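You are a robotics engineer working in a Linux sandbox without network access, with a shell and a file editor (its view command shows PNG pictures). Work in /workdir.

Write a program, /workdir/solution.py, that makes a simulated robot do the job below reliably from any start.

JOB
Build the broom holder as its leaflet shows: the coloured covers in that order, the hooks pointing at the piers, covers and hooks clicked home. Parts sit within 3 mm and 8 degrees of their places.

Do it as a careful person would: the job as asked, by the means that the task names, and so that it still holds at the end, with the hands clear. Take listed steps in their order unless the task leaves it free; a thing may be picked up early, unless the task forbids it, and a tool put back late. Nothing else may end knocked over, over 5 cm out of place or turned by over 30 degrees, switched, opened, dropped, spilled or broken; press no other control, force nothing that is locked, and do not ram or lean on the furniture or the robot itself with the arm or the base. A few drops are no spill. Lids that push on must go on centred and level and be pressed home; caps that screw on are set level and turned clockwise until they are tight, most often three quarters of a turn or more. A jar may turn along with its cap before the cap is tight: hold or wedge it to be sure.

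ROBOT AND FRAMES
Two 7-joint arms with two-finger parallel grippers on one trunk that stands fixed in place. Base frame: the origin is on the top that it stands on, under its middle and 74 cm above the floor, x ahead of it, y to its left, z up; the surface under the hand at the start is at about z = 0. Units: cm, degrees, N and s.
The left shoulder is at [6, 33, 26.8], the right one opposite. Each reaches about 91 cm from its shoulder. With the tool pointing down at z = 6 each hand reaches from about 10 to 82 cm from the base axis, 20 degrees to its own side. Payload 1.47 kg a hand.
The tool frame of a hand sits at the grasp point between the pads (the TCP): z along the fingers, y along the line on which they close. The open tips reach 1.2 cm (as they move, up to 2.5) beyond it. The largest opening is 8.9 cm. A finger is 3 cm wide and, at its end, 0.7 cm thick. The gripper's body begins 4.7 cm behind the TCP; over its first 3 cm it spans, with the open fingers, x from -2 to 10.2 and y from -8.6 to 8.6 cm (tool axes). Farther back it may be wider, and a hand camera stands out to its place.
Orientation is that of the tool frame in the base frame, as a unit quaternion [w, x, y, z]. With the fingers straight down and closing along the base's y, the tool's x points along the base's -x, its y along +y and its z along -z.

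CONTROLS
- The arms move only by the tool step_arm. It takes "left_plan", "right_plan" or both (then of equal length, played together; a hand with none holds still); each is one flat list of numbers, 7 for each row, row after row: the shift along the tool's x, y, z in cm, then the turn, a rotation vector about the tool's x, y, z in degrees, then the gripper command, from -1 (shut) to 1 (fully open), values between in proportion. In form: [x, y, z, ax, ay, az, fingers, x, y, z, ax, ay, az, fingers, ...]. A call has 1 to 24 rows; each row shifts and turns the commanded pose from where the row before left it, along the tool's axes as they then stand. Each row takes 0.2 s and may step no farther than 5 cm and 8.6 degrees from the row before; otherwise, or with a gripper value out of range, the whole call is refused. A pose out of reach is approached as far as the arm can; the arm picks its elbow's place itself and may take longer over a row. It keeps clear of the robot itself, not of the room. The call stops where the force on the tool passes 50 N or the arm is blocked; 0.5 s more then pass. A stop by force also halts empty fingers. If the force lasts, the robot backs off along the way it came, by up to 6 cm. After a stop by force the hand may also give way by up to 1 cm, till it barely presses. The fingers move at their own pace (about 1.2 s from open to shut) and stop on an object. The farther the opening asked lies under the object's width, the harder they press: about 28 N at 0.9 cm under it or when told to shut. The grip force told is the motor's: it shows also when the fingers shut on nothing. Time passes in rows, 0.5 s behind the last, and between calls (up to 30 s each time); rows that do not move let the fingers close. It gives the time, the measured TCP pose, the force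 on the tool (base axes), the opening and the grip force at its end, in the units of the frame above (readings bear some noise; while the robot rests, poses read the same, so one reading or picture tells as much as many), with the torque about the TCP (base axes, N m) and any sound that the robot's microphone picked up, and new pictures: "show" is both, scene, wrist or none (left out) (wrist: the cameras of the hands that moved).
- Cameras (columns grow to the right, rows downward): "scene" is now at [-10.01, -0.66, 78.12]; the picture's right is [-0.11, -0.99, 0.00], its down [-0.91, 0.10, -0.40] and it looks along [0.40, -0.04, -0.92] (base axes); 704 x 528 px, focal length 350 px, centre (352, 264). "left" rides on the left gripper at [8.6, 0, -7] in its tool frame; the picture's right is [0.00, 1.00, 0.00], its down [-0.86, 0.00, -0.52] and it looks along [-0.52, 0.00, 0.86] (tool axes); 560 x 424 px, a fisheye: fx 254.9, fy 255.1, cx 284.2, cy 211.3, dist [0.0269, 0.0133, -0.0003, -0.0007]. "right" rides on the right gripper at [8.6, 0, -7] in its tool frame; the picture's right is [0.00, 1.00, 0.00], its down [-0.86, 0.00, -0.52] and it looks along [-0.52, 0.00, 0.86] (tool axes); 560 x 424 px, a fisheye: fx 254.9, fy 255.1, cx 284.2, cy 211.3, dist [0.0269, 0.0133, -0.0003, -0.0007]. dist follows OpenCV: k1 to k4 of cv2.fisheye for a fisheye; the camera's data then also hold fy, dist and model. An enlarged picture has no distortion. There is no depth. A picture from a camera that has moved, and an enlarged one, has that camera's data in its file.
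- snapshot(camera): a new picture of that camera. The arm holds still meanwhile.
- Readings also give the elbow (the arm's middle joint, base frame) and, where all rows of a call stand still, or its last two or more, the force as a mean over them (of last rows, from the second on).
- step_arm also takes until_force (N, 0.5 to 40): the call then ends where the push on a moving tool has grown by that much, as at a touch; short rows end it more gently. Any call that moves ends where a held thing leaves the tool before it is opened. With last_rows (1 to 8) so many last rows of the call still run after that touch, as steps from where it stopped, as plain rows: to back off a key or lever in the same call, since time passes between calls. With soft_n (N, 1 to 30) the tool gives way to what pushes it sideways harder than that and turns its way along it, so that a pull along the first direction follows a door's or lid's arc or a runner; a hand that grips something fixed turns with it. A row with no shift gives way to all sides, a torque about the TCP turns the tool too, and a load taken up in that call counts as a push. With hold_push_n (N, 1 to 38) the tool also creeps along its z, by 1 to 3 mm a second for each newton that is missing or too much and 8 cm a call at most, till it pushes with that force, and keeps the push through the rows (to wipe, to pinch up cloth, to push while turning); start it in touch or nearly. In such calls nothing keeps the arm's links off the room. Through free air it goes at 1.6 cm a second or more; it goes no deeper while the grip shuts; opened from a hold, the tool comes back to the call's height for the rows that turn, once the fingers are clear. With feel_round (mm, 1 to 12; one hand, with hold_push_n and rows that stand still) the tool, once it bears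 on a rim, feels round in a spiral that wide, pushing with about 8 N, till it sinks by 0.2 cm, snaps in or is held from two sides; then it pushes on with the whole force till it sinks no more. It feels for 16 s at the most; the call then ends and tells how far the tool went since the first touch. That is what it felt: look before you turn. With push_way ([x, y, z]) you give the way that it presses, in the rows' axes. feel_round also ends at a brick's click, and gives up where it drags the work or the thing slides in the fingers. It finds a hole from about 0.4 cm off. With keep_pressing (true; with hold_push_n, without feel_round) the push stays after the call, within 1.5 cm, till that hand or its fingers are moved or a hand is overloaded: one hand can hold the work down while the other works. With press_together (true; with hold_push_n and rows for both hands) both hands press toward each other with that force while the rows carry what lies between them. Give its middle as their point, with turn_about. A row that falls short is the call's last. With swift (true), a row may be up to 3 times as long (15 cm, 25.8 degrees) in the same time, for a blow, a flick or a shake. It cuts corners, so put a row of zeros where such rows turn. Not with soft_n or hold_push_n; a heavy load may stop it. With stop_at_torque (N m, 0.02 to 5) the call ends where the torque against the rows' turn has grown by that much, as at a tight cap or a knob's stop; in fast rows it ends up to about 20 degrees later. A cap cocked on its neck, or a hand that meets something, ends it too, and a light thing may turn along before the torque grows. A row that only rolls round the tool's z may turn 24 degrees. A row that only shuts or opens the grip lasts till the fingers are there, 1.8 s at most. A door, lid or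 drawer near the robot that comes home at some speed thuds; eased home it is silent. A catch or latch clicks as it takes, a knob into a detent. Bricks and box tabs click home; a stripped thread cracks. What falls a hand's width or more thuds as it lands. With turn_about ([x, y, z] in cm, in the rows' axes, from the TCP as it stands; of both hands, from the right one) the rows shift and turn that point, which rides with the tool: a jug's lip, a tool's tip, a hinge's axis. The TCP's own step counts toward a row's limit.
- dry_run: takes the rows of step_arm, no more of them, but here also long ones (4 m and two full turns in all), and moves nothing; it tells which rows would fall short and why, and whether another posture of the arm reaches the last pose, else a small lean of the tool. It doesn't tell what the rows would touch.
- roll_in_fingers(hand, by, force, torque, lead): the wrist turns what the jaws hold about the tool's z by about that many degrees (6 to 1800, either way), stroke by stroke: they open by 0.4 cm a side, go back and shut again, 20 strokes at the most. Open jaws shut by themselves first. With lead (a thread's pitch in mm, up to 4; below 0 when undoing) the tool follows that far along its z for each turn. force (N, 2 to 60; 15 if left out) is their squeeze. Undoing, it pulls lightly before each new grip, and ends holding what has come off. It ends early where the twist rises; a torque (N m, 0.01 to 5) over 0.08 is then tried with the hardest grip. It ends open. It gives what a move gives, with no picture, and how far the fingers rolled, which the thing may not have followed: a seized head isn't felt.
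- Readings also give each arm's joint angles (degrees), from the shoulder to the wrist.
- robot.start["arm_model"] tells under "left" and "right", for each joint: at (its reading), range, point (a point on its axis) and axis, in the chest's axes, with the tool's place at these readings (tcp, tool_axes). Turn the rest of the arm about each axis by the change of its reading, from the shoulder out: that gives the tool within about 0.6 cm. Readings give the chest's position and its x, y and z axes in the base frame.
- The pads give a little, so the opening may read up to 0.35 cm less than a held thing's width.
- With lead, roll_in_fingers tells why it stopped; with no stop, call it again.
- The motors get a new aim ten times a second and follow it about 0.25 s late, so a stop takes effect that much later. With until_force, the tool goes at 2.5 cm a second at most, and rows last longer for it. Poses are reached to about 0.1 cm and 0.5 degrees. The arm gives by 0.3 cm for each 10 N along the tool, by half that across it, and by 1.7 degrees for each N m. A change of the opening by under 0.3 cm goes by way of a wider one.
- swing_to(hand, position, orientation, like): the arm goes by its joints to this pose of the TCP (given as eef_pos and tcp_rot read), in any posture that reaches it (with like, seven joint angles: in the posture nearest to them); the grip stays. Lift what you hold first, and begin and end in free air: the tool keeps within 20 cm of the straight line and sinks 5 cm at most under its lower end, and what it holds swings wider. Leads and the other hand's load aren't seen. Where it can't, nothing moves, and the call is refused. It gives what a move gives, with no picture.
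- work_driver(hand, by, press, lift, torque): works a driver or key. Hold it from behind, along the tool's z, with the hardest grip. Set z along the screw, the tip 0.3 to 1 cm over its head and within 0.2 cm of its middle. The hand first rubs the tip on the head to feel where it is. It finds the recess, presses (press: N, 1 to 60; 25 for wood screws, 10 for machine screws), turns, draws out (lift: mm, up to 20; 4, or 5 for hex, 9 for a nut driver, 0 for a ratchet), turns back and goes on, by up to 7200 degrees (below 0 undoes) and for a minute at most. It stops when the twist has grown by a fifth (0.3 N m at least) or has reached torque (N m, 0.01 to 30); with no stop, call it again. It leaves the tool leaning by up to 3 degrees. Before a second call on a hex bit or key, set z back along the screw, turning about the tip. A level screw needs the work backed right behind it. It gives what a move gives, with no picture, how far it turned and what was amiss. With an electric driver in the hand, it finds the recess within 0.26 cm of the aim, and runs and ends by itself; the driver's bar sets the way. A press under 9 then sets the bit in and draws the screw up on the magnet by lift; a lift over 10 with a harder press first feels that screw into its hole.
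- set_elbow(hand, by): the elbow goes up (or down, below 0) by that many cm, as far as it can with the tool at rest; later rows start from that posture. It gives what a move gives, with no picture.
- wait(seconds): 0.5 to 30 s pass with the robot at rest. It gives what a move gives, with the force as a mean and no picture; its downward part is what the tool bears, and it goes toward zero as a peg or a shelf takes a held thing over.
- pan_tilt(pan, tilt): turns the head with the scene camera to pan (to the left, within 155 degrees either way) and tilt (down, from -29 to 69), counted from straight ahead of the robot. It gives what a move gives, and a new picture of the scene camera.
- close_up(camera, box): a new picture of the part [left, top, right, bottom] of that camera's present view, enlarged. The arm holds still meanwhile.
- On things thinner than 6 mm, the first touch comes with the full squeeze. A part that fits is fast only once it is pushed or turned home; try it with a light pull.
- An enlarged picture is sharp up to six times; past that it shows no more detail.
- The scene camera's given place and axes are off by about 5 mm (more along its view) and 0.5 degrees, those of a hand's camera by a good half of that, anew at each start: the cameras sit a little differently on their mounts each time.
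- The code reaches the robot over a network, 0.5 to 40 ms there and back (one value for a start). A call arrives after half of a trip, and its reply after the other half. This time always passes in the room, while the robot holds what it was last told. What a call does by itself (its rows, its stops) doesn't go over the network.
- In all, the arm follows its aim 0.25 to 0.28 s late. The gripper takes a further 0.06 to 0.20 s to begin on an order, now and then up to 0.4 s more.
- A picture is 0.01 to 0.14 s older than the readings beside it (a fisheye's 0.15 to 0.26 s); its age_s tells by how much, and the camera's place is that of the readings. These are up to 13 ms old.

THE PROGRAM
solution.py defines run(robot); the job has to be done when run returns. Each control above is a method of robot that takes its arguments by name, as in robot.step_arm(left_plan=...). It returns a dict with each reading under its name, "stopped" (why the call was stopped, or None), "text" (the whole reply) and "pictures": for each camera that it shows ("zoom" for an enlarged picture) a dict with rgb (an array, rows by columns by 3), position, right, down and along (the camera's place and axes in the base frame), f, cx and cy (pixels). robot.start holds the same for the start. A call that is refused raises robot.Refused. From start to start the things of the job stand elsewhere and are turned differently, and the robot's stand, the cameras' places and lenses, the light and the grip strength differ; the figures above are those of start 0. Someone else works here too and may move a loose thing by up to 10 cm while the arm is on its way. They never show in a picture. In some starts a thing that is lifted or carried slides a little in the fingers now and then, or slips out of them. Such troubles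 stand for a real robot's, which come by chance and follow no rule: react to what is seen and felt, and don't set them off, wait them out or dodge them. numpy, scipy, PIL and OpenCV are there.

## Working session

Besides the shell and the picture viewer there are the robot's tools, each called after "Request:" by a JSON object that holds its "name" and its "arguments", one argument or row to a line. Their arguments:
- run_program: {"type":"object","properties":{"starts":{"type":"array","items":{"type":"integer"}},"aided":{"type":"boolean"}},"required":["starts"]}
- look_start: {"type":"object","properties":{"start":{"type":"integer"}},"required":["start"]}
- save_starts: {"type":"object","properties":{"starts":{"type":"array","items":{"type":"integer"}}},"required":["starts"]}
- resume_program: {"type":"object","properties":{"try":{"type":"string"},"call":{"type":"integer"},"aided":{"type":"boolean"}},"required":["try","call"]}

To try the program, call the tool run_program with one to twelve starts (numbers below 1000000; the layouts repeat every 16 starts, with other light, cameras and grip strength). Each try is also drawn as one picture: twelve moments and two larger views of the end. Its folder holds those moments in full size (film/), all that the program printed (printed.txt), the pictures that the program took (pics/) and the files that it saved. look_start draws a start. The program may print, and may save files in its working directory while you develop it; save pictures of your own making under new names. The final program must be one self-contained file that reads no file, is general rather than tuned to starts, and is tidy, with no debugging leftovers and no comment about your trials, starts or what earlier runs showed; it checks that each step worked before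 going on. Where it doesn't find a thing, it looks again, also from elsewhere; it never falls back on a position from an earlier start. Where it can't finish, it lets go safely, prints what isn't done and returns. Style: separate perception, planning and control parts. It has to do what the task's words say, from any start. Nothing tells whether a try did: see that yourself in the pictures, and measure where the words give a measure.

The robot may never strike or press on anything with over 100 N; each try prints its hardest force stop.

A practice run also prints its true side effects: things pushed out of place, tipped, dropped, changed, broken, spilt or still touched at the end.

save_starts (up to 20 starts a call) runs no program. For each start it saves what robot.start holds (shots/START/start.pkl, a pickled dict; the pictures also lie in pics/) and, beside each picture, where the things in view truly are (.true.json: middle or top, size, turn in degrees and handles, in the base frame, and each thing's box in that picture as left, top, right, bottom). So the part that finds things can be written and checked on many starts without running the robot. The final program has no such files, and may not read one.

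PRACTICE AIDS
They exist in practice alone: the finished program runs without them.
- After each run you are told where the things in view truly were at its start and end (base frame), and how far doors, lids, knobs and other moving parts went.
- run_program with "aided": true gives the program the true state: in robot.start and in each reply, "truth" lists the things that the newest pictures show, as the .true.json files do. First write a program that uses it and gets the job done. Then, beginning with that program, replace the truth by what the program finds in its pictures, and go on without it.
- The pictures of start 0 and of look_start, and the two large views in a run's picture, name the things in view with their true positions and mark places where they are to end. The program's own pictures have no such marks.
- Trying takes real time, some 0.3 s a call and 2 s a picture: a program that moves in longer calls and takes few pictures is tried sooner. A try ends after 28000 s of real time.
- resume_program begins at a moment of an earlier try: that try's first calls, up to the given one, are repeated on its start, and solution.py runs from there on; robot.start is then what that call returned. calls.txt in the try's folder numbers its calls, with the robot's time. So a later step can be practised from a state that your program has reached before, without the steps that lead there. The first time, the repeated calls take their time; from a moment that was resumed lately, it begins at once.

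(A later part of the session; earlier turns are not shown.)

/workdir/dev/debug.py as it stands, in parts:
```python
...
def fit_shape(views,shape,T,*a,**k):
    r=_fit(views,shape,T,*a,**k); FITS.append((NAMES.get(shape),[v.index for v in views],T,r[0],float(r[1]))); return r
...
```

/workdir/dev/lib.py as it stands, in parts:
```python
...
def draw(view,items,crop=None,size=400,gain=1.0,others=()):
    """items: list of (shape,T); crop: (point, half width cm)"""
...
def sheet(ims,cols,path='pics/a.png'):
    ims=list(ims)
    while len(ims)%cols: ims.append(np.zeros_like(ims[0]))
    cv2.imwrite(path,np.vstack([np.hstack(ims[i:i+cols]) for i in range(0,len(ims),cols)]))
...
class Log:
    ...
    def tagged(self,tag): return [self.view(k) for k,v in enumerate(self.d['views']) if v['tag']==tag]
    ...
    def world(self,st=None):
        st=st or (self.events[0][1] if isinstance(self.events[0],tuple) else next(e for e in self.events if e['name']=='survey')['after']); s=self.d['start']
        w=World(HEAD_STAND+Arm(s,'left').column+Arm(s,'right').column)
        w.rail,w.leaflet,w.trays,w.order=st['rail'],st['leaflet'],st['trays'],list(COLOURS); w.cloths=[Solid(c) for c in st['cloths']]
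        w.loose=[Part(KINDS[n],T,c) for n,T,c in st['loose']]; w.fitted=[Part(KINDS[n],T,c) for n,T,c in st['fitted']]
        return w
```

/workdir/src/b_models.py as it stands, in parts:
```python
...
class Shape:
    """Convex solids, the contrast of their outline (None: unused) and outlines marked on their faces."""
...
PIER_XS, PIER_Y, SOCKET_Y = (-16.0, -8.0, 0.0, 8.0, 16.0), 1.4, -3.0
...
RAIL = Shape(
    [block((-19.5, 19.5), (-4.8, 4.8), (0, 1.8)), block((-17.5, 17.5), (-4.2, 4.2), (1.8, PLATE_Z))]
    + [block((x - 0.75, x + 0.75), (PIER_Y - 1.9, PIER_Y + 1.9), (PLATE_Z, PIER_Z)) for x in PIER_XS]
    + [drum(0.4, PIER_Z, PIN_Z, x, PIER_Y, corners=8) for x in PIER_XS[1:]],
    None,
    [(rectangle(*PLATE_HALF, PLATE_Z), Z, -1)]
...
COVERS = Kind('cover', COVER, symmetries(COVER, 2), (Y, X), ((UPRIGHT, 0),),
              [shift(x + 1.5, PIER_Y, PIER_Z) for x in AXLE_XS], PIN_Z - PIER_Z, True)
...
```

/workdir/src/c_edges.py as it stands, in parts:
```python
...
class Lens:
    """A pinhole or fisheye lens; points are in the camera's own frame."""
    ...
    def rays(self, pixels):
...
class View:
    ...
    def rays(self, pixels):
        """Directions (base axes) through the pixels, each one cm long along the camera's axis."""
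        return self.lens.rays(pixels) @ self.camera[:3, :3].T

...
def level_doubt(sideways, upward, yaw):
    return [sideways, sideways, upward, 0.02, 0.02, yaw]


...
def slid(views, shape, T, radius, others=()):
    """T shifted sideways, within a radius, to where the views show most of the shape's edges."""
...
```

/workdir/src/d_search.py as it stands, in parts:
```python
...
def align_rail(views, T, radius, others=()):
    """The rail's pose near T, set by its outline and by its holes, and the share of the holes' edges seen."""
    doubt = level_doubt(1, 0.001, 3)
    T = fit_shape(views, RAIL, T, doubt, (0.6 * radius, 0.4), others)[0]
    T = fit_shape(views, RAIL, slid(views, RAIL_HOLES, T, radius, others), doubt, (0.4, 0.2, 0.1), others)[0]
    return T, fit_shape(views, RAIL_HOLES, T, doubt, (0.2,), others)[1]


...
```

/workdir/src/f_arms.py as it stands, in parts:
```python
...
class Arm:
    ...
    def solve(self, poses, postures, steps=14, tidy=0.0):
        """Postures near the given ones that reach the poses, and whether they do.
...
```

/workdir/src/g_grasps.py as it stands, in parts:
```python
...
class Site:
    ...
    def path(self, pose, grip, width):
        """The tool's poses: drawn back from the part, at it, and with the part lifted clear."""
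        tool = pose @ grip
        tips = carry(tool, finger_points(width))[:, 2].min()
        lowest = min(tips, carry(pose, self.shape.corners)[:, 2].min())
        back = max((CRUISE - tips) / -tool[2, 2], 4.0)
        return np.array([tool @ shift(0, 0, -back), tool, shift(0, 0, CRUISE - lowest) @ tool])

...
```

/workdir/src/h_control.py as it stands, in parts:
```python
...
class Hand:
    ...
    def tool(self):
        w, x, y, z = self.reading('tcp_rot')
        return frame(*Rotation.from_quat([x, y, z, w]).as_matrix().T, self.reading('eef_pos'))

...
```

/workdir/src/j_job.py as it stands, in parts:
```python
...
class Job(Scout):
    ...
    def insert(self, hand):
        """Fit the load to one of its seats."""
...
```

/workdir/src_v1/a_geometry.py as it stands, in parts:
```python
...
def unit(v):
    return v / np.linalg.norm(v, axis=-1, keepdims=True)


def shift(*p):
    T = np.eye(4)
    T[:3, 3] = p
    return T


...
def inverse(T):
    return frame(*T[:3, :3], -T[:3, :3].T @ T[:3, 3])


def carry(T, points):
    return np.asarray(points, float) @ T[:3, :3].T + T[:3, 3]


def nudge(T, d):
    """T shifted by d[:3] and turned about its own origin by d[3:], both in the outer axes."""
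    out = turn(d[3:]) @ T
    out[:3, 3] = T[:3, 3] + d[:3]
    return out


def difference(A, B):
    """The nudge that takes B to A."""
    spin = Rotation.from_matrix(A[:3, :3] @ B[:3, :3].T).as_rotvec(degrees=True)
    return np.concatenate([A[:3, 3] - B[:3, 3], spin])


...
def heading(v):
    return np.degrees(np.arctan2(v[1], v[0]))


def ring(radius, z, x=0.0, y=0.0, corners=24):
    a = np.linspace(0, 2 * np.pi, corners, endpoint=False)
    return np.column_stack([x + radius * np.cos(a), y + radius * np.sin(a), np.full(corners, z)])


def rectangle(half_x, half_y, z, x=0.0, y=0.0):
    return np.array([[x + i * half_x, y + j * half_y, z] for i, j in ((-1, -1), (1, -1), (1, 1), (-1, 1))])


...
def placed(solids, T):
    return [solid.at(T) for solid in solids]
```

Request:
{"name": "run_program", "arguments": {
  "starts": [227,228],
  "aided": true
}}

```text
start 227: the program ran to its end; ended at 25 s after 12 calls; force stops 0; side effects: none; picture: runs/019_start227/film.png
truly, at the start (base frame, cm): holder rail middle [27.7, 6.1, 3.5], turned 143.0 degrees; steel axle middle [28.3, 40.1, 2.9], turned -90.0 degrees; rubber roller middle [40.1, 48.2, 1.4], turned -55.0 degrees; steel axle middle [28.3, 35.7, 2.9], turned -90.0 degrees; rubber roller middle [27.1, 45.6, 1.4], turned 127.0 degrees; steel axle middle [28.3, 31.3, 2.9], turned -90.0 degrees; rubber roller middle [41.8, 34.9, 1.8], turned -122.0 degrees; steel axle middle [28.3, 26.9, 2.9], turned -90.0 degrees; rubber roller middle [36.9, 41.4, 1.8], turned 24.0 degrees; red cover middle [46.3, -44.6, 0.6], turned 125.0 degrees; yellow cover middle [47.0, -24.5, 1.0], turned 170.0 degrees; green cover middle [40.3, -35.7, 1.0], turned -90.0 degrees; blue cover middle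 [40.4, -27.3, 1.0], turned -91.0 degrees; cloth hook middle [28.6, -19.6, 2.3], turned -143.0 degrees; cloth hook middle [16.3, -28.1, 2.3], turned -63.0 degrees; cloth hook middle [25.7, -37.8, 1.2], turned 98.0 degrees
truly, at the end (base frame, cm): holder rail middle [27.7, 6.1, 3.5], turned 143.0 degrees; steel axle middle [28.3, 40.1, 2.9], turned -90.0 degrees; rubber roller middle [40.1, 48.2, 1.4], turned -55.0 degrees; steel axle middle [28.3, 35.7, 2.9], turned -90.0 degrees; rubber roller middle [27.1, 45.6, 1.4], turned 127.0 degrees; steel axle middle [28.3, 31.3, 2.9], turned -90.0 degrees; rubber roller middle [41.8, 34.9, 1.8], turned -122.0 degrees; steel axle middle [28.3, 26.9, 2.9], turned -90.0 degrees; rubber roller middle [36.9, 41.4, 1.8], turned 24.0 degrees; red cover middle [46.3, -44.6, 0.6], turned 125.0 degrees; yellow cover middle [47.0, -24.5, 1.0], turned 170.0 degrees; green cover middle [40.3, -35.7, 1.0], turned -90.0 degrees; blue cover middle [40.4, -27.3, 1.0], turned -91.0 degrees; cloth hook middle [28.6, -19.6, 2.3], turned -143.0 degrees; cloth hook middle [16.3, -28.1, 2.3], turned -63.0 degrees; cloth hook middle [25.7, -37.8, 1.2], turned 98.0 degrees
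True [ 29.98 -25.01  45.01] [ 43.4 -62.7  31.8 164.3 108.1 -53.1 107.1]
True [ 30.02 -22.05  45.02] [ -11.2  -66.8  -21.8  167.5 -101.1  -51.9 -104.8]
True [ 27.95 -40.04  45.05] [ 23.2 -54.8  27.  163.8 106.3 -72.3 111.5]

start 228: the program ran to its end; ended at 26 s after 13 calls; force stops 0; side effects: none; picture: runs/019_start228/film.png
truly, at the start (base frame, cm): holder rail middle [27.0, -0.1, 3.5], turned -89.0 degrees; steel axle middle [18.3, 40.1, 2.9], turned -90.0 degrees; rubber roller middle [17.5, 18.6, 1.4], turned -6.0 degrees; steel axle middle [18.3, 35.7, 2.9], turned -90.0 degrees; rubber roller middle [36.9, 1.4, 1.4], turned -94.0 degrees; steel axle middle [18.3, 31.3, 2.9], turned -90.0 degrees; rubber roller middle [36.8, 51.1, 1.4], turned -145.0 degrees; steel axle middle [18.3, 26.9, 2.9], turned -90.0 degrees; rubber roller middle [39.2, 28.4, 1.8], turned 37.0 degrees; red cover middle [37.3, -35.7, 1.0], turned -90.0 degrees; yellow cover middle [37.3, -27.3, 1.0], turned -90.0 degrees; green cover middle [30.3, -35.7, 1.0], turned -90.0 degrees; blue cover middle [28.1, -26.7, 1.0], turned 33.0 degrees; cloth hook middle [16.3, -23.7, 1.5], turned -123.0 degrees; cloth hook middle [10.6, -22.9, 2.3], turned -153.0 degrees; cloth hook middle [19.6, -40.1, 2.7], turned -79.0 degrees
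truly, at the end (base frame, cm): holder rail middle [27.0, -0.1, 3.5], turned -89.0 degrees; steel axle middle [18.3, 40.1, 2.9], turned -90.0 degrees; rubber roller middle [17.5, 18.6, 1.4], turned -6.0 degrees; steel axle middle [18.3, 35.7, 2.9], turned -90.0 degrees; rubber roller middle [36.9, 1.4, 1.4], turned -94.0 degrees; steel axle middle [18.3, 31.3, 2.9], turned -90.0 degrees; rubber roller middle [36.8, 51.1, 1.4], turned -145.0 degrees; steel axle middle [18.3, 26.9, 2.9], turned -90.0 degrees; rubber roller middle [39.2, 28.4, 1.8], turned 37.0 degrees; red cover middle [37.3, -35.7, 1.0], turned -90.0 degrees; yellow cover middle [37.3, -27.3, 1.0], turned -90.0 degrees; green cover middle [30.3, -35.7, 1.0], turned -90.0 degrees; blue cover middle [28.1, -26.7, 1.0], turned 33.0 degrees; cloth hook middle [16.3, -23.7, 1.5], turned -123.0 degrees; cloth hook middle [10.6, -22.9, 2.3], turned -153.0 degrees; cloth hook middle [21.9, -27.4, 2.7], turned -169.0 degrees
True [ 30.01 -25.01  45.01] [ 43.5 -62.9  31.6 164.4 107.9 -52.9 107.4]
True [ 30.   -22.01  45.01] [ -11.2  -67.2  -21.7  167.8 -100.9  -51.6 -104.9]
True [ 28.02 -39.97  45.05] [ 23.4 -54.5  26.9 163.9 106.  -72.4 111.8]
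```

```bash
cd /workdir && python3 -c "
import cv2,numpy as np
cv2.imwrite('pics/a.png',np.vstack([cv2.imread(f'runs/019_start{s}/room.png') for s in (227,228)]))"
```

```text
(no output)
```

View /workdir/pics/a.png

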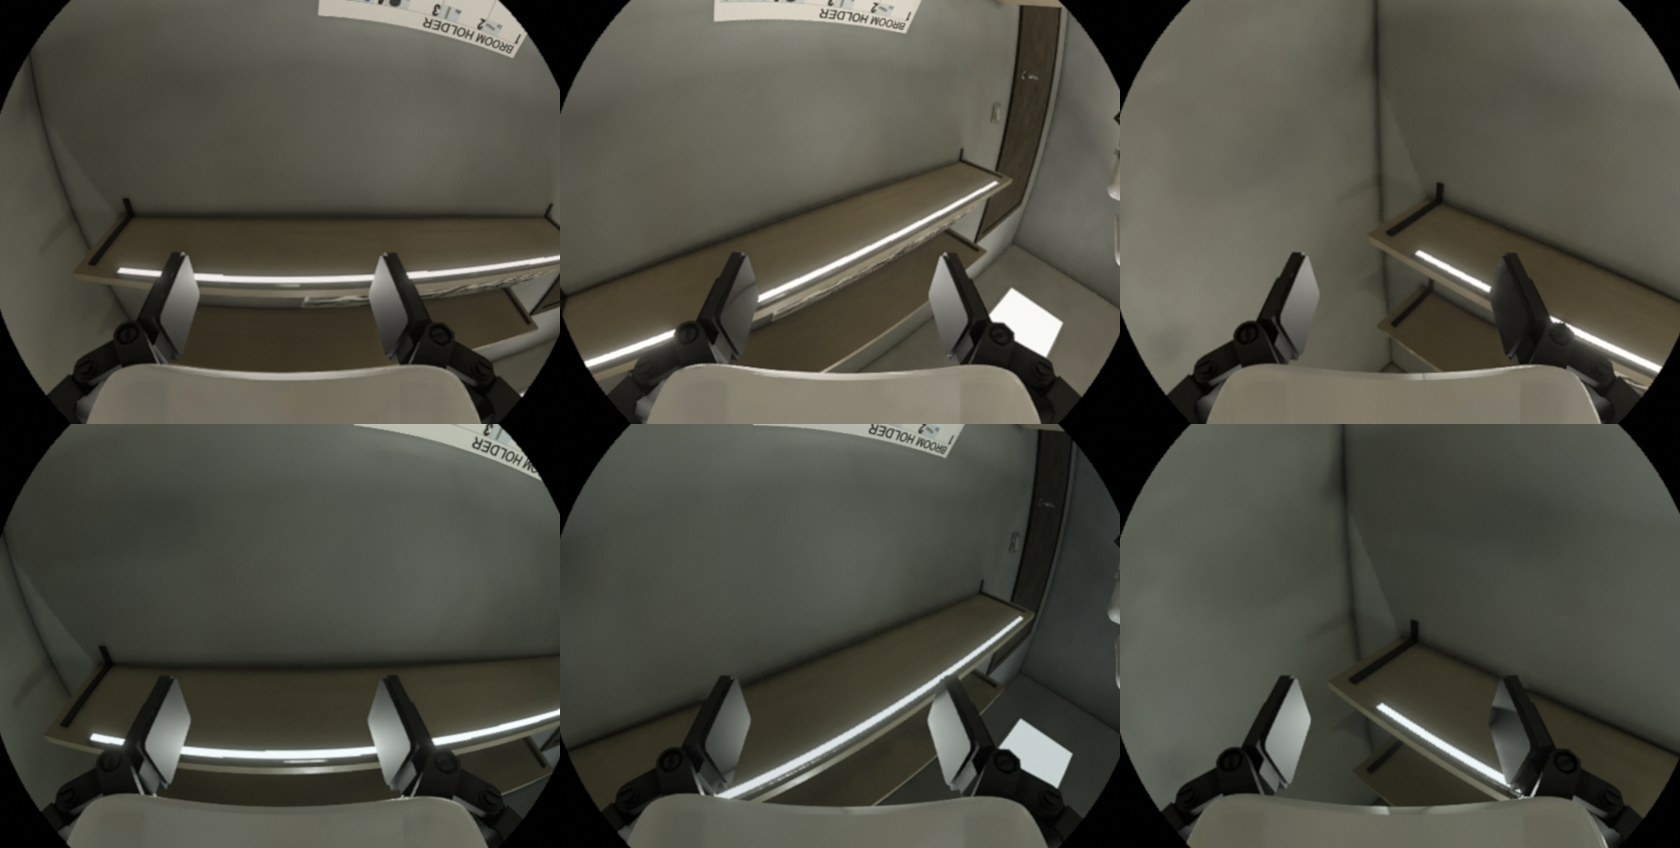

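```bash
cd /workdir && ls runs/019_start227/pics; cat runs/019_start227/pics/*right.json | head -c 1200; echo; python3 - <<'E'
import sys; sys.path.insert(0,'dev')
exec(open('dev/lib.py').read())
import json
for s,px in ((227,{'bracket_wall':[(130,213),None,(1440-1120,203)],'shelfcorner':[(75,276),None,(1369-1120,238)],'corner_low':[None,None,(1378-1120,20)],'leftcorner':[None,(1012-560,182),None],'leftwall':[(550,214),(963-560,161),None]}),
             (228,{'bracket_wall':[(108,662-424),None,(1415-1120,641-424)],'shelfcorner':[(46,738-424),None,(1330-1120,685-424)],'corner_low':[None,None,(1345-1120,20)],'leftcorner':[None,(1035-560,613-424),None]})):
    js=sorted(glob.glob(f'runs/019_start{s}/pics/*right.json'))[-3:]
    cams=[json.load(open(j)) for j in js]
    L=Log(f'016_start{s}'); w=L.world(); print(s,'leaflet',w.leaflet[:3,3],heading(w.leaflet[:3,0]))
    for name,ps in px.items():
        A=np.zeros((3,3)); b=np.zeros(3); n=0
        for c,p in zip(cams,ps):
            if p is None: continue
            r=Lens(c).rays(np.array(p,float)); d=unit(r@np.array([c['right'],c['down'],c['along']])); o=np.array(c['position'])
            M=np.eye(3)-np.outer(d,d); A+=M; b+=M@o; n+=1
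        if n>1: P=np.linalg.solve(A,b); print(name,P,carry(inverse(w.leaflet),P))
        else:
            Li=inverse(w.leaflet); o2=carry(Li,o); d2=Li[:3,:3]@d
            print(name,'ray; at leaflet x=20:',o2+d2*(20-o2[0])/d2[0],' at z=68',o2+d2*(68-o2[2])/d2[2])
E
```

```text
000_left.json
000_left.png
000_right.json
000_right.png
000_scene.json
000_scene.png
008_right.json
008_right.png
012_right.json
012_right.png
016_right.json
016_right.png
{"position": [29.5, -8.8, 39.59], "right": [0.0001, 1.0, 0.0007], "down": [0.8564, -0.0005, 0.5163], "along": [0.5163, 0.0006, -0.8564], "f": 254.9, "cx": 284.2, "cy": 211.3, "fy": 255.1, "dist": [0.0269, 0.0133, -0.0003, -0.0007], "model": "fisheye", "age_s": 0.197}{"position": [22.93, -25.06, 36.43], "right": [0.0006, 1.0, -0.003], "down": [-0.5179, 0.0028, 0.8554], "along": [0.8554, 0.0011, 0.5179], "f": 254.9, "cx": 284.2, "cy": 211.3, "fy": 255.1, "dist": [0.0269, 0.0133, -0.0003, -0.0007], "model": "fisheye", "age_s": 0.206}{"position": [24.22, -26.06, 36.44], "right": [-0.5739, 0.8189, 0.0035], "down": [-0.4212, -0.2988, 0.8563], "along": [0.7023, 0.49, 0.5164], "f": 254.9, "cx": 284.2, "cy": 211.3, "fy": 255.1, "dist": [0.0269, 0.0133, -0.0003, -0.0007], "model": "fisheye", "age_s": 0.19}{"position": [22.53, -35.53, 36.38], "right": [0.644, 0.7651, -0.0037], "down": [-0.3928, 0.3348, 0.8565], "along": [0.6565, -0.5501, 0.5161], "f": 254.9, "cx": 284.2, "cy": 211.3, "fy": 255.1, "dist": [0.0269, 0.0133, -0.0003, -0.0007], "model": "fisheye", "age_s": 0.181}
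227 leaflet [53.426  1.346  0.018] 0.6287164440622445
bracket_wall [ 72.644 -64.986  67.96 ] [ 18.49  -66.536  67.944]
shelfcorner [ 52.956 -71.394  71.665] [ -1.267 -72.727  71.65 ]
corner_low ray; at leaflet x=20: [ 20.    -89.712  21.928]  at z=68 [-143.727   80.019   68.   ]
leftcorner ray; at leaflet x=20: [ 20.    145.475  97.342]  at z=68 [-3.844 62.361 68.   ]
leftwall [51.555 27.583 54.594] [-1.582 26.259 54.575]
228 leaflet [43.973  5.78   0.182] -1.529729381101888
bracket_wall [ 61.396 -64.386  67.037] [ 19.3   -69.674  66.853]
shelfcorner [ 40.921 -69.439  69.586] [ -1.033 -75.272  69.406]
corner_low ray; at leaflet x=20: [ 20.    -90.438  23.907]  at z=68 [-123.729   83.028   68.   ]
leftcorner ray; at leaflet x=20: [ 20.    228.326 125.   ]  at z=68 [-4.948 61.008 68.   ]
```

```bash
cd /workdir && timeout 300 python3 - <<'E'
exec(open('dev/lib.py').read())
seen_={}
for f in sorted(glob.glob('runs/*/log.pkl')):
    s=int(f.split('start')[1].split('/')[0])%16
    if s in seen_: continue
    try:
        d=pickle.load(open(f,'rb')); e=next(e for e in d['events'] if isinstance(e,dict) and e['name']=='survey')['after']
        seen_[s]=1; L=e['leaflet']; print(s,L[:3,3],round(heading(L[:3,0]),1),'rail',e['rail'][:2,3],round(heading(e['rail'][:3,0])), 'wall y at x=14', carry(inverse(L),(14,-72,0))[:2])
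    except Exception as ex: pass
E
python3 - <<'E'
import cv2,numpy as np
ims=[cv2.resize(cv2.imread(f'/workdir/shots/{s}/pics/000_scene.png'),(440,330)) for s in range(16)]
for k,i in enumerate(ims): cv2.putText(i,str(k),(5,25),0,0.9,(0,0,255),2)
cv2.imwrite('/workdir/pics/a.png',np.vstack([np.hstack(ims[i:i+4]) for i in range(0,16,4)]))
E
```

```text
12 [53.942  3.539 -0.061] -2.9 rail [26.341  1.221] 73 wall y at x=14 [-36.015 -77.489]
0 [44.631 -5.217  0.003] 0.1 rail [27.191 -5.211] -91 wall y at x=14 [-30.755 -66.726]
1 [53.816  0.733 -0.029] 2.0 rail [37.559  1.704] -89 wall y at x=14 [-42.281 -71.329]
2 [ 54.715 -14.994  -0.032] -1.7 rail [ 36.87  -18.693] -88 wall y at x=14 [-39.021 -58.178]
4 [44.06   5.692  0.111] -1.4 rail [26.962 -0.138] -89 wall y at x=14 [-28.096 -78.424]
3 [53.587  1.148  0.011] -0.1 rail [27.707  6.062] 143 wall y at x=14 [-39.491 -73.2  ]
5 [55.225 -5.704  0.001] 0.4 rail [37.835 -8.955] -90 wall y at x=14 [-41.686 -66.007]
6 [55.358 -6.811  0.023] -1.7 rail [34.714 -9.085] 126 wall y at x=14 [-39.411 -66.384]
```

View /workdir/pics/a.png

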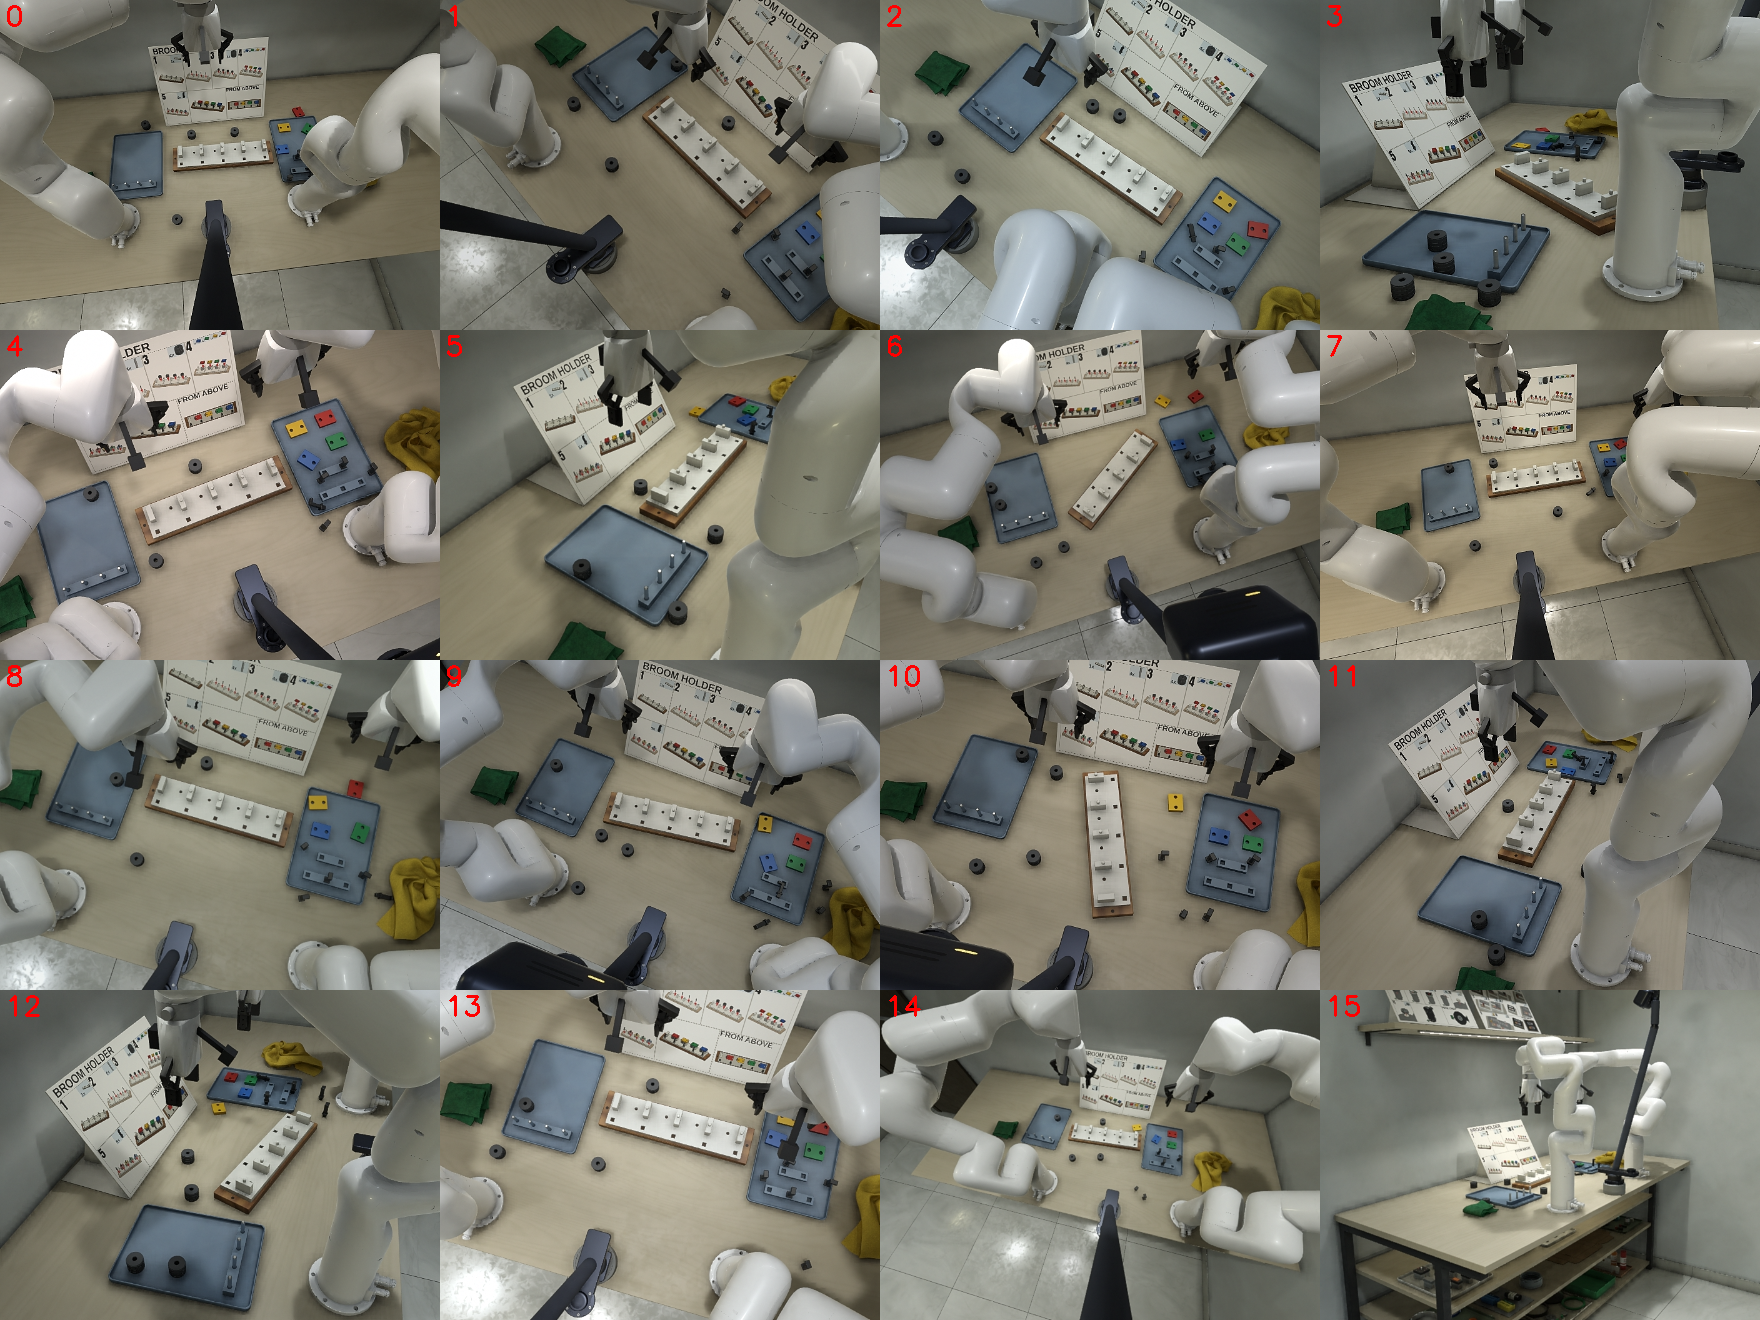

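```bash
cd /workdir && for f in runs/01[0-6]_start*/trace.txt; do grep -B9 "heard: pop" $f | grep -v "REFUSED" | cut -c1-200 | grep "sight_load\|touch\|heard\|push" | sed "s|^|$(echo $f | cut -c6-17) |"; echo; done 2>/dev/null | grep -v '^$' | head -70; echo; grep -h -B1 -A2 "heard: snap" runs/016_start230/trace.txt | grep "touch\|push" | cut -c1-160 | tail -24
```

```text
016_start228 [1018 c531 v116]  sight_load#176 right -> d[-0.26  0.   -0.05 -0.08  5.29 -0.01] share 0.79/0.85 n43 w1.2 tilt30 TRUE [0.01 0.03 0.12] [1.6, 2.3, 4.5]
016_start228 [1022 c535 v117]  sight_load#178 right -> d[ 0.02  0.    0.    0.05 -0.33 -0.01] share 0.87/0.87 n1 w1.2 tilt25 TRUE [-0.06  0.02  0.07] [1.6, 2.3, 4.5]
016_start228 [1029 c538 v118]      heard: snap
016_start228 [1029 c538 v118]      touch step_arm 4.0 [24.47 15.7   6.67] F [0.6, -0.7, -0.6]
016_start228 [1029 c538 v118]  push#180 right T[24.5  15.71  6.71] True -> 0.00
016_start228 [1030 c539 v118]      heard: pop
016_start229 [1065 c597 v146]       heard: pop
016_start230 [ 775 c403 v97]  sight_load#147 right -> d[ 0.11  0.07 -0.02  1.36 -1.83 -0.01] share 0.84/0.84 n1 w1.2 tilt15 TRUE [-0.03 -0.02 -0.01] [1.6, 2.3, 4.5]
016_start230 [ 781 c406 v98]      heard: snap
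016_start230 [ 781 c406 v98]      touch step_arm 4.0 [ 46.07 -20.9    6.99] F [-0.2, 0.2, -0.8]
016_start230 [ 781 c406 v98]  push#149 right T[ 46.08 -20.94   6.96] True -> 0.00
016_start230 [ 782 c407 v98]      heard: pop
016_start230 [ 987 c534 v124]  sight_load#203 right -> d[ 0.03  0.02 -0.35  0.42 -0.42 -0.01] share 0.67/0.81 n43 w1.2 tilt0 TRUE [-0.05  0.01  0.01] [1.6, 2.3, 4.5]
016_start230 [ 990 c538 v125]  sight_load#205 right -> d[ 0.   -0.    0.    0.01 -0.08  0.01] share 0.83/0.83 n1 w1.2 tilt0 TRUE [-0.04 -0.04  0.01] [1.6, 2.3, 4.5]
016_start230 [ 997 c541 v126]      heard: snap
016_start230 [ 997 c541 v126]      touch step_arm 4.0 [27.58  5.25  7.25] F [0.2, 0.7, -2.2]
016_start230 [ 997 c541 v126]  push#207 right T[27.61  5.24  7.24] True -> 0.00
016_start230 [ 999 c542 v126]      heard: pop

[ 594 c301 v75]      touch step_arm 4.0 [25.16  1.9   8.73] F [-0.6, 0.1, -1.8]
[ 594 c301 v75]  push#94 right T[25.2   1.91  8.76] True -> 0.00
[ 637 c323 v80]      touch step_arm 4.0 [ 34.64 -11.37   9.18] F [-0.4, 0.8, -0.6]
[ 637 c323 v80]  push#106 right T[ 34.69 -11.43   9.23] True -> 0.00
[ 665 c341 v84]      touch step_arm 4.0 [29.88 -4.76  8.71] F [-0.3, -0.2, -1.2]
[ 665 c341 v84]  push#116 right T[29.93 -4.76  8.72] True -> 0.00
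[ 710 c367 v90]      touch step_arm 4.0 [ 39.23 -17.81   9.32] F [0.0, 0.0, -0.1]
[ 714 c368 v90]      touch step_arm 7.0 [ 39.21 -17.77   8.64] F [-0.5, 0.0, 0.9]
[ 714 c368 v90]  push#129 right T[ 39.23 -17.82   8.67] True -> 0.00
[ 750 c387 v94]      touch step_arm 4.0 [36.89 -7.8   6.94] F [-0.1, 0.4, 0.4]
[ 750 c387 v94]  push#139 right T[36.9  -7.75  6.91] True -> 0.00
[ 781 c406 v98]      touch step_arm 4.0 [ 46.07 -20.9    6.99] F [-0.2, 0.2, -0.8]
[ 781 c406 v98]  push#149 right T[ 46.08 -20.94   6.96] True -> 0.00
[ 792 c416 v100]      touch step_arm 4.0 [ 46.58 -20.59   9.03] F [-0.7, 0.1, 0.3]
[ 792 c416 v100]  push#153 right T[ 46.56 -20.58   8.94] True 4.00 8.00 12.00 -> 0.00
[ 819 c432 v103]      touch step_arm 4.0 [ 41.54 -14.3    6.92] F [0.5, 0.7, 0.7]
[ 819 c432 v103]  push#162 right T[ 41.55 -14.33   6.88] True -> 0.00
[ 898 c484 v115]      touch step_arm 7.0 [32.54 -1.01  7.38] F [-0.6, -1.6, 1.2]
[ 902 c485 v115]      touch step_arm 10.0 [32.56 -1.02  6.46] F [0.4, 0.0, 0.4]
[ 902 c485 v115]  push#185 right T[32.48 -0.95  6.51] True -> 0.00
[ 997 c541 v126]      touch step_arm 4.0 [27.58  5.25  7.25] F [0.2, 0.7, -2.2]
[ 997 c541 v126]  push#207 right T[27.61  5.24  7.24] True -> 0.00
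[1008 c551 v128]      touch step_arm 4.0 [27.64  5.71  9.04] F [-0.6, 0.0, 1.3]
[1008 c551 v128]  push#211 right T[27.61  5.7   8.94] True 4.00 8.00 12.00 -> 0.00
```

```bash
cd /workdir && cat dev/ed.py && cat > dev/r1.py <<'E'
exec(open('/workdir/dev/lib.py').read())
def assembly(w,rings=True,z=1.1,half=(2.4,1.9)):
    marks=[]
    for p in w.fitted:
        if p.kind is COVERS:
            marks.append((carry(p.pose,rectangle(*half,z)),Z,0))
            if rings: marks+=[(carry(p.pose,ring(0.47,z,x)),Z,1) for x in (-1.5,1.5)]
    return Shape(RAIL.solids+[s for p in w.fitted for s in p.solids],None,RAIL.marks+marks)
def align(views,shape,T,radius):
    doubt=level_doubt(1,0.001,3); details=Shape(shape.solids,None,shape.marks[1:])
    T=fit_shape(views,shape,T,doubt,(0.6*radius,0.4))[0]
    T=fit_shape(views,shape,slid(views,details,T,radius),doubt,(0.4,0.2,0.1))[0]
    return T,fit_shape(views,details,T,doubt,(0.2,))[1]
if __name__=='__main__':
  for s in sys.argv[1:]:
    L=Log('016_start'+s); ims=[]
    evs=[e for e in L.events if e['name']=='sight_rail']
    early=[e['after']['rail'] for e in evs if 8<=len(e['before']['fitted'])<=12]
    ref=nudge(early[0],np.median([difference(T,early[0]) for T in early],0))
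    for e in evs:
        if len(e['before']['fitted'])<11: continue
        w=L.world(e['before']); v=L.tagged(e['tag'])[0]; start=nudge(ref,np.array([0.2,-0.15,0,0,0,0.3]))
        def err(T):
            P=carry(inverse(ref)@T,[(x,SOCKET_Y,3.2) for x in PIER_XS]); k=np.argmin(np.abs(np.array(PIER_XS)-carry(inverse(ref),v.tool[:3,3])[0])); return (P[k]-(PIER_XS[k],SOCKET_Y,3.2))[:2].round(2)
        T0,s0=align_rail([v],start,0.8,placed([x for p in w.fitted for x in p.solids],start))
        T1,s1=align([v],assembly(w,False),start,0.8); T2,s2=align([v],assembly(w,True),start,0.8)
        T3,s3=align([v],assembly(w,True),ref@shift(3,0,0),0.8)
        print(s,e['tag'],len(w.fitted),'old',err(T0),'%.2f'%s0,'rect',err(T1),'%.2f'%s1,'rings',err(T2),'%.2f'%s2,'wrong %.2f'%s3)
        ims.append(draw(v,[(assembly(w,True),T2)],size=560)[68:492])
    sheet(ims[4:13],3)
E
timeout 500 python3 dev/r1.py 229 230 228
```

```text
def sub(path, old, new):
    path='/workdir/'+path; s=open(path).read(); assert s.count(old)==1,(path,old,s.count(old)); open(path,'w').write(s.replace(old,new))
def between(path, a, b, new):
    path='/workdir/'+path; s=open(path).read(); i=s.index(a); j=s.index(b,i) if b else len(s); open(path,'w').write(s[:i]+new+s[j:])
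A,B,C,D,E,F,G,H,I,J=['src/'+n+'.py' for n in 'a_geometry b_models c_edges d_search e_world f_arms g_grasps h_control i_scout j_job'.split()]
229 sight_rail123 11 old [0.03 0.01] 0.94 rect [0.02 0.01] 0.90 rings [0.03 0.01] 0.91 wrong 0.31
229 sight_rail133 12 old [ 0.03 -0.01] 0.93 rect [ 0.01 -0.01] 0.90 rings [ 0.01 -0.01] 0.91 wrong 0.38
229 sight_rail143 13 old [ 0.05 -0.04] 0.85 rect [ 0.05 -0.01] 0.76 rings [ 0.05 -0.02] 0.75 wrong 0.33
229 sight_rail153 14 old [0.05 0.  ] 0.75 rect [0.07 0.01] 0.73 rings [0.07 0.01] 0.72 wrong 0.32
229 sight_rail163 15 old [0.07 0.02] 0.70 rect [0.06 0.03] 0.80 rings [0.06 0.02] 0.80 wrong 0.35
229 sight_rail173 16 old [ 0.04 -0.04] 0.42 rect [ 0.04 -0.04] 0.76 rings [ 0.05 -0.04] 0.77 wrong 0.27
229 sight_rail177 16 old [ 0.08 -0.07] 0.43 rect [ 0.07 -0.07] 0.80 rings [ 0.08 -0.08] 0.80 wrong 0.33
229 sight_rail191 16 old [ 0.03 -0.01] 0.63 rect [ 0.03 -0.01] 0.83 rings [ 0.04 -0.01] 0.83 wrong 0.26
229 sight_rail203 16 old [0.03 0.01] 0.52 rect [0.07 0.  ] 0.82 rings [0.06 0.  ] 0.83 wrong 0.18
229 sight_rail209 16 old [0.04 0.05] 0.20 rect [-0.    0.06] 0.84 rings [0.02 0.06] 0.87 wrong 0.46
229 sight_rail219 16 old [ 0.12 -0.1 ] 0.56 rect [ 0.13 -0.1 ] 0.81 rings [ 0.13 -0.1 ] 0.84 wrong 0.33
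230 sight_rail125 11 old [-0.03  0.02] 0.97 rect [-0.03  0.02] 0.80 rings [-0.03  0.02] 0.78 wrong 0.28
230 sight_rail128 11 old [-0.04  0.04] 0.98 rect [-0.04  0.04] 0.79 rings [-0.04  0.04] 0.78 wrong 0.26
230 sight_rail138 12 old [-0.1   0.05] 0.97 rect [-0.11  0.04] 0.85 rings [-0.11  0.04] 0.85 wrong 0.28
230 sight_rail148 13 old [-0.19  0.09] 0.81 rect [-0.19  0.09] 0.81 rings [-0.19  0.09] 0.83 wrong 0.28
230 sight_rail152 14 old [-0.17  0.12] 0.79 rect [-0.16  0.12] 0.91 rings [-0.16  0.12] 0.87 wrong 0.38
230 sight_rail161 14 old [-0.17  0.07] 0.83 rect [-0.18  0.07] 0.81 rings [-0.18  0.07] 0.79 wrong 0.29
230 sight_rail175 15 old [-0.07  0.11] 0.75 rect [-0.1  0.1] 0.91 rings [-0.1  0.1] 0.90 wrong 0.31
230 sight_rail178 15 old [-0.12  0.1 ] 0.75 rect [-0.14  0.09] 0.90 rings [-0.14  0.08] 0.88 wrong 0.24
230 sight_rail181 15 old [-0.09  0.06] 0.74 rect [-0.1   0.05] 0.90 rings [-0.1   0.05] 0.88 wrong 0.32
230 sight_rail184 15 old [-0.1   0.04] 0.72 rect [-0.1   0.03] 0.83 rings [-0.1   0.03] 0.82 wrong 0.30
230 sight_rail206 16 old [-0.16  0.08] 0.51 rect [-0.16  0.09] 0.82 rings [-0.16  0.09] 0.82 wrong 0.38
230 sight_rail210 17 old [0.23 0.16] 0.59 rect [-0.18  0.17] 0.82 rings [-0.18  0.17] 0.81 wrong 0.36
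228 sight_rail129 11 old [-0.   -0.01] 0.87 rect [-0.03 -0.01] 0.76 rings [-0.02 -0.01] 0.76 wrong 0.27
228 sight_rail157 12 old [ 0.08 -0.01] 0.91 rect [ 0.05 -0.  ] 0.82 rings [ 0.04 -0.  ] 0.81 wrong 0.37
228 sight_rail167 13 old [0.1  0.01] 0.76 rect [ 0.11 -0.  ] 0.69 rings [0.11 0.  ] 0.68 wrong 0.28
228 sight_rail179 14 old [0.07 0.  ] 0.59 rect [ 0.06 -0.01] 0.69 rings [ 0.05 -0.01] 0.69 wrong 0.20
228 sight_rail183 15 old [0.06 0.02] 0.08 rect [0.05 0.02] 0.85 rings [0.05 0.02] 0.86 wrong 0.27
228 sight_rail185 15 old [0.15 0.09] 0.04 rect [0.14 0.09] 0.77 rings [0.15 0.09] 0.79 wrong 0.34
228 sight_rail187 15 old [ 0.12 -0.05] 0.72 rect [ 0.11 -0.06] 0.77 rings [ 0.11 -0.06] 0.76 wrong 0.26
228 sight_rail190 15 old [0.09 0.04] 0.81 rect [0.06 0.04] 0.77 rings [0.06 0.04] 0.80 wrong 0.29
228 sight_rail193 15 old [ 0.09 -0.  ] 0.24 rect [ 0.09 -0.  ] 0.71 rings [ 0.05 -0.  ] 0.72 wrong 0.36
228 sight_rail195 15 old [0.13 0.05] 0.52 rect [0.14 0.05] 0.75 rings [0.14 0.05] 0.79 wrong 0.30
228 sight_rail198 15 old [0.09 0.09] 0.77 rect [0.09 0.09] 0.71 rings [0.1  0.09] 0.72 wrong 0.27
228 sight_rail200 15 old [0.12 0.06] 0.43 rect [0.08 0.08] 0.87 rings [0.05 0.08] 0.82 wrong 0.29
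228 sight_rail202 15 old [ 0.11 -0.  ] 0.68 rect [ 0.11 -0.01] 0.79 rings [ 0.11 -0.01] 0.80 wrong 0.31
228 sight_rail205 15 old [0.04 0.01] 0.16 rect [0.04 0.01] 0.89 rings [0.03 0.01] 0.87 wrong 0.31
228 sight_rail207 15 old [0.13 0.01] 0.80 rect [ 0.14 -0.01] 0.83 rings [ 0.14 -0.01] 0.82 wrong 0.40
228 sight_rail210 15 old [-0.13 -0.02] 0.24 rect [ 0.1  -0.03] 0.88 rings [ 0.11 -0.03] 0.87 wrong 0.39
228 sight_rail212 15 old [0.06 0.07] 0.64 rect [0.06 0.08] 0.85 rings [0.05 0.07] 0.86 wrong 0.33
228 sight_rail214 15 old [0.13 0.01] 0.75 rect [0.14 0.01] 0.84 rings [0.14 0.02] 0.83 wrong 0.27
228 sight_rail234 15 old [0.11 0.06] 0.62 rect [0.15 0.08] 0.74 rings [0.14 0.08] 0.72 wrong 0.30
228 sight_rail238 16 old [0.15 0.  ] 0.38 rect [0.13 0.01] 0.68 rings [0.22 0.01] 0.66 wrong 0.30
228 sight_rail240 16 old [ 0.22 -0.08] 0.52 rect [ 0.14 -0.08] 0.80 rings [ 0.15 -0.09] 0.81 wrong 0.29
228 sight_rail290 16 old [ 0.13 -0.01] 0.44 rect [ 0.1 -0. ] 0.76 rings [ 0.09 -0.  ] 0.76 wrong 0.28
228 sight_rail294 17 old [ 0.19 -0.02] 0.27 rect [ 0.14 -0.02] 0.73 rings [ 0.14 -0.01] 0.73 wrong 0.29
228 sight_rail296 17 old [ 0.41 -0.44] 0.75 rect [ 0.1  -0.13] 0.79 rings [ 0.1  -0.13] 0.79 wrong 0.33
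```

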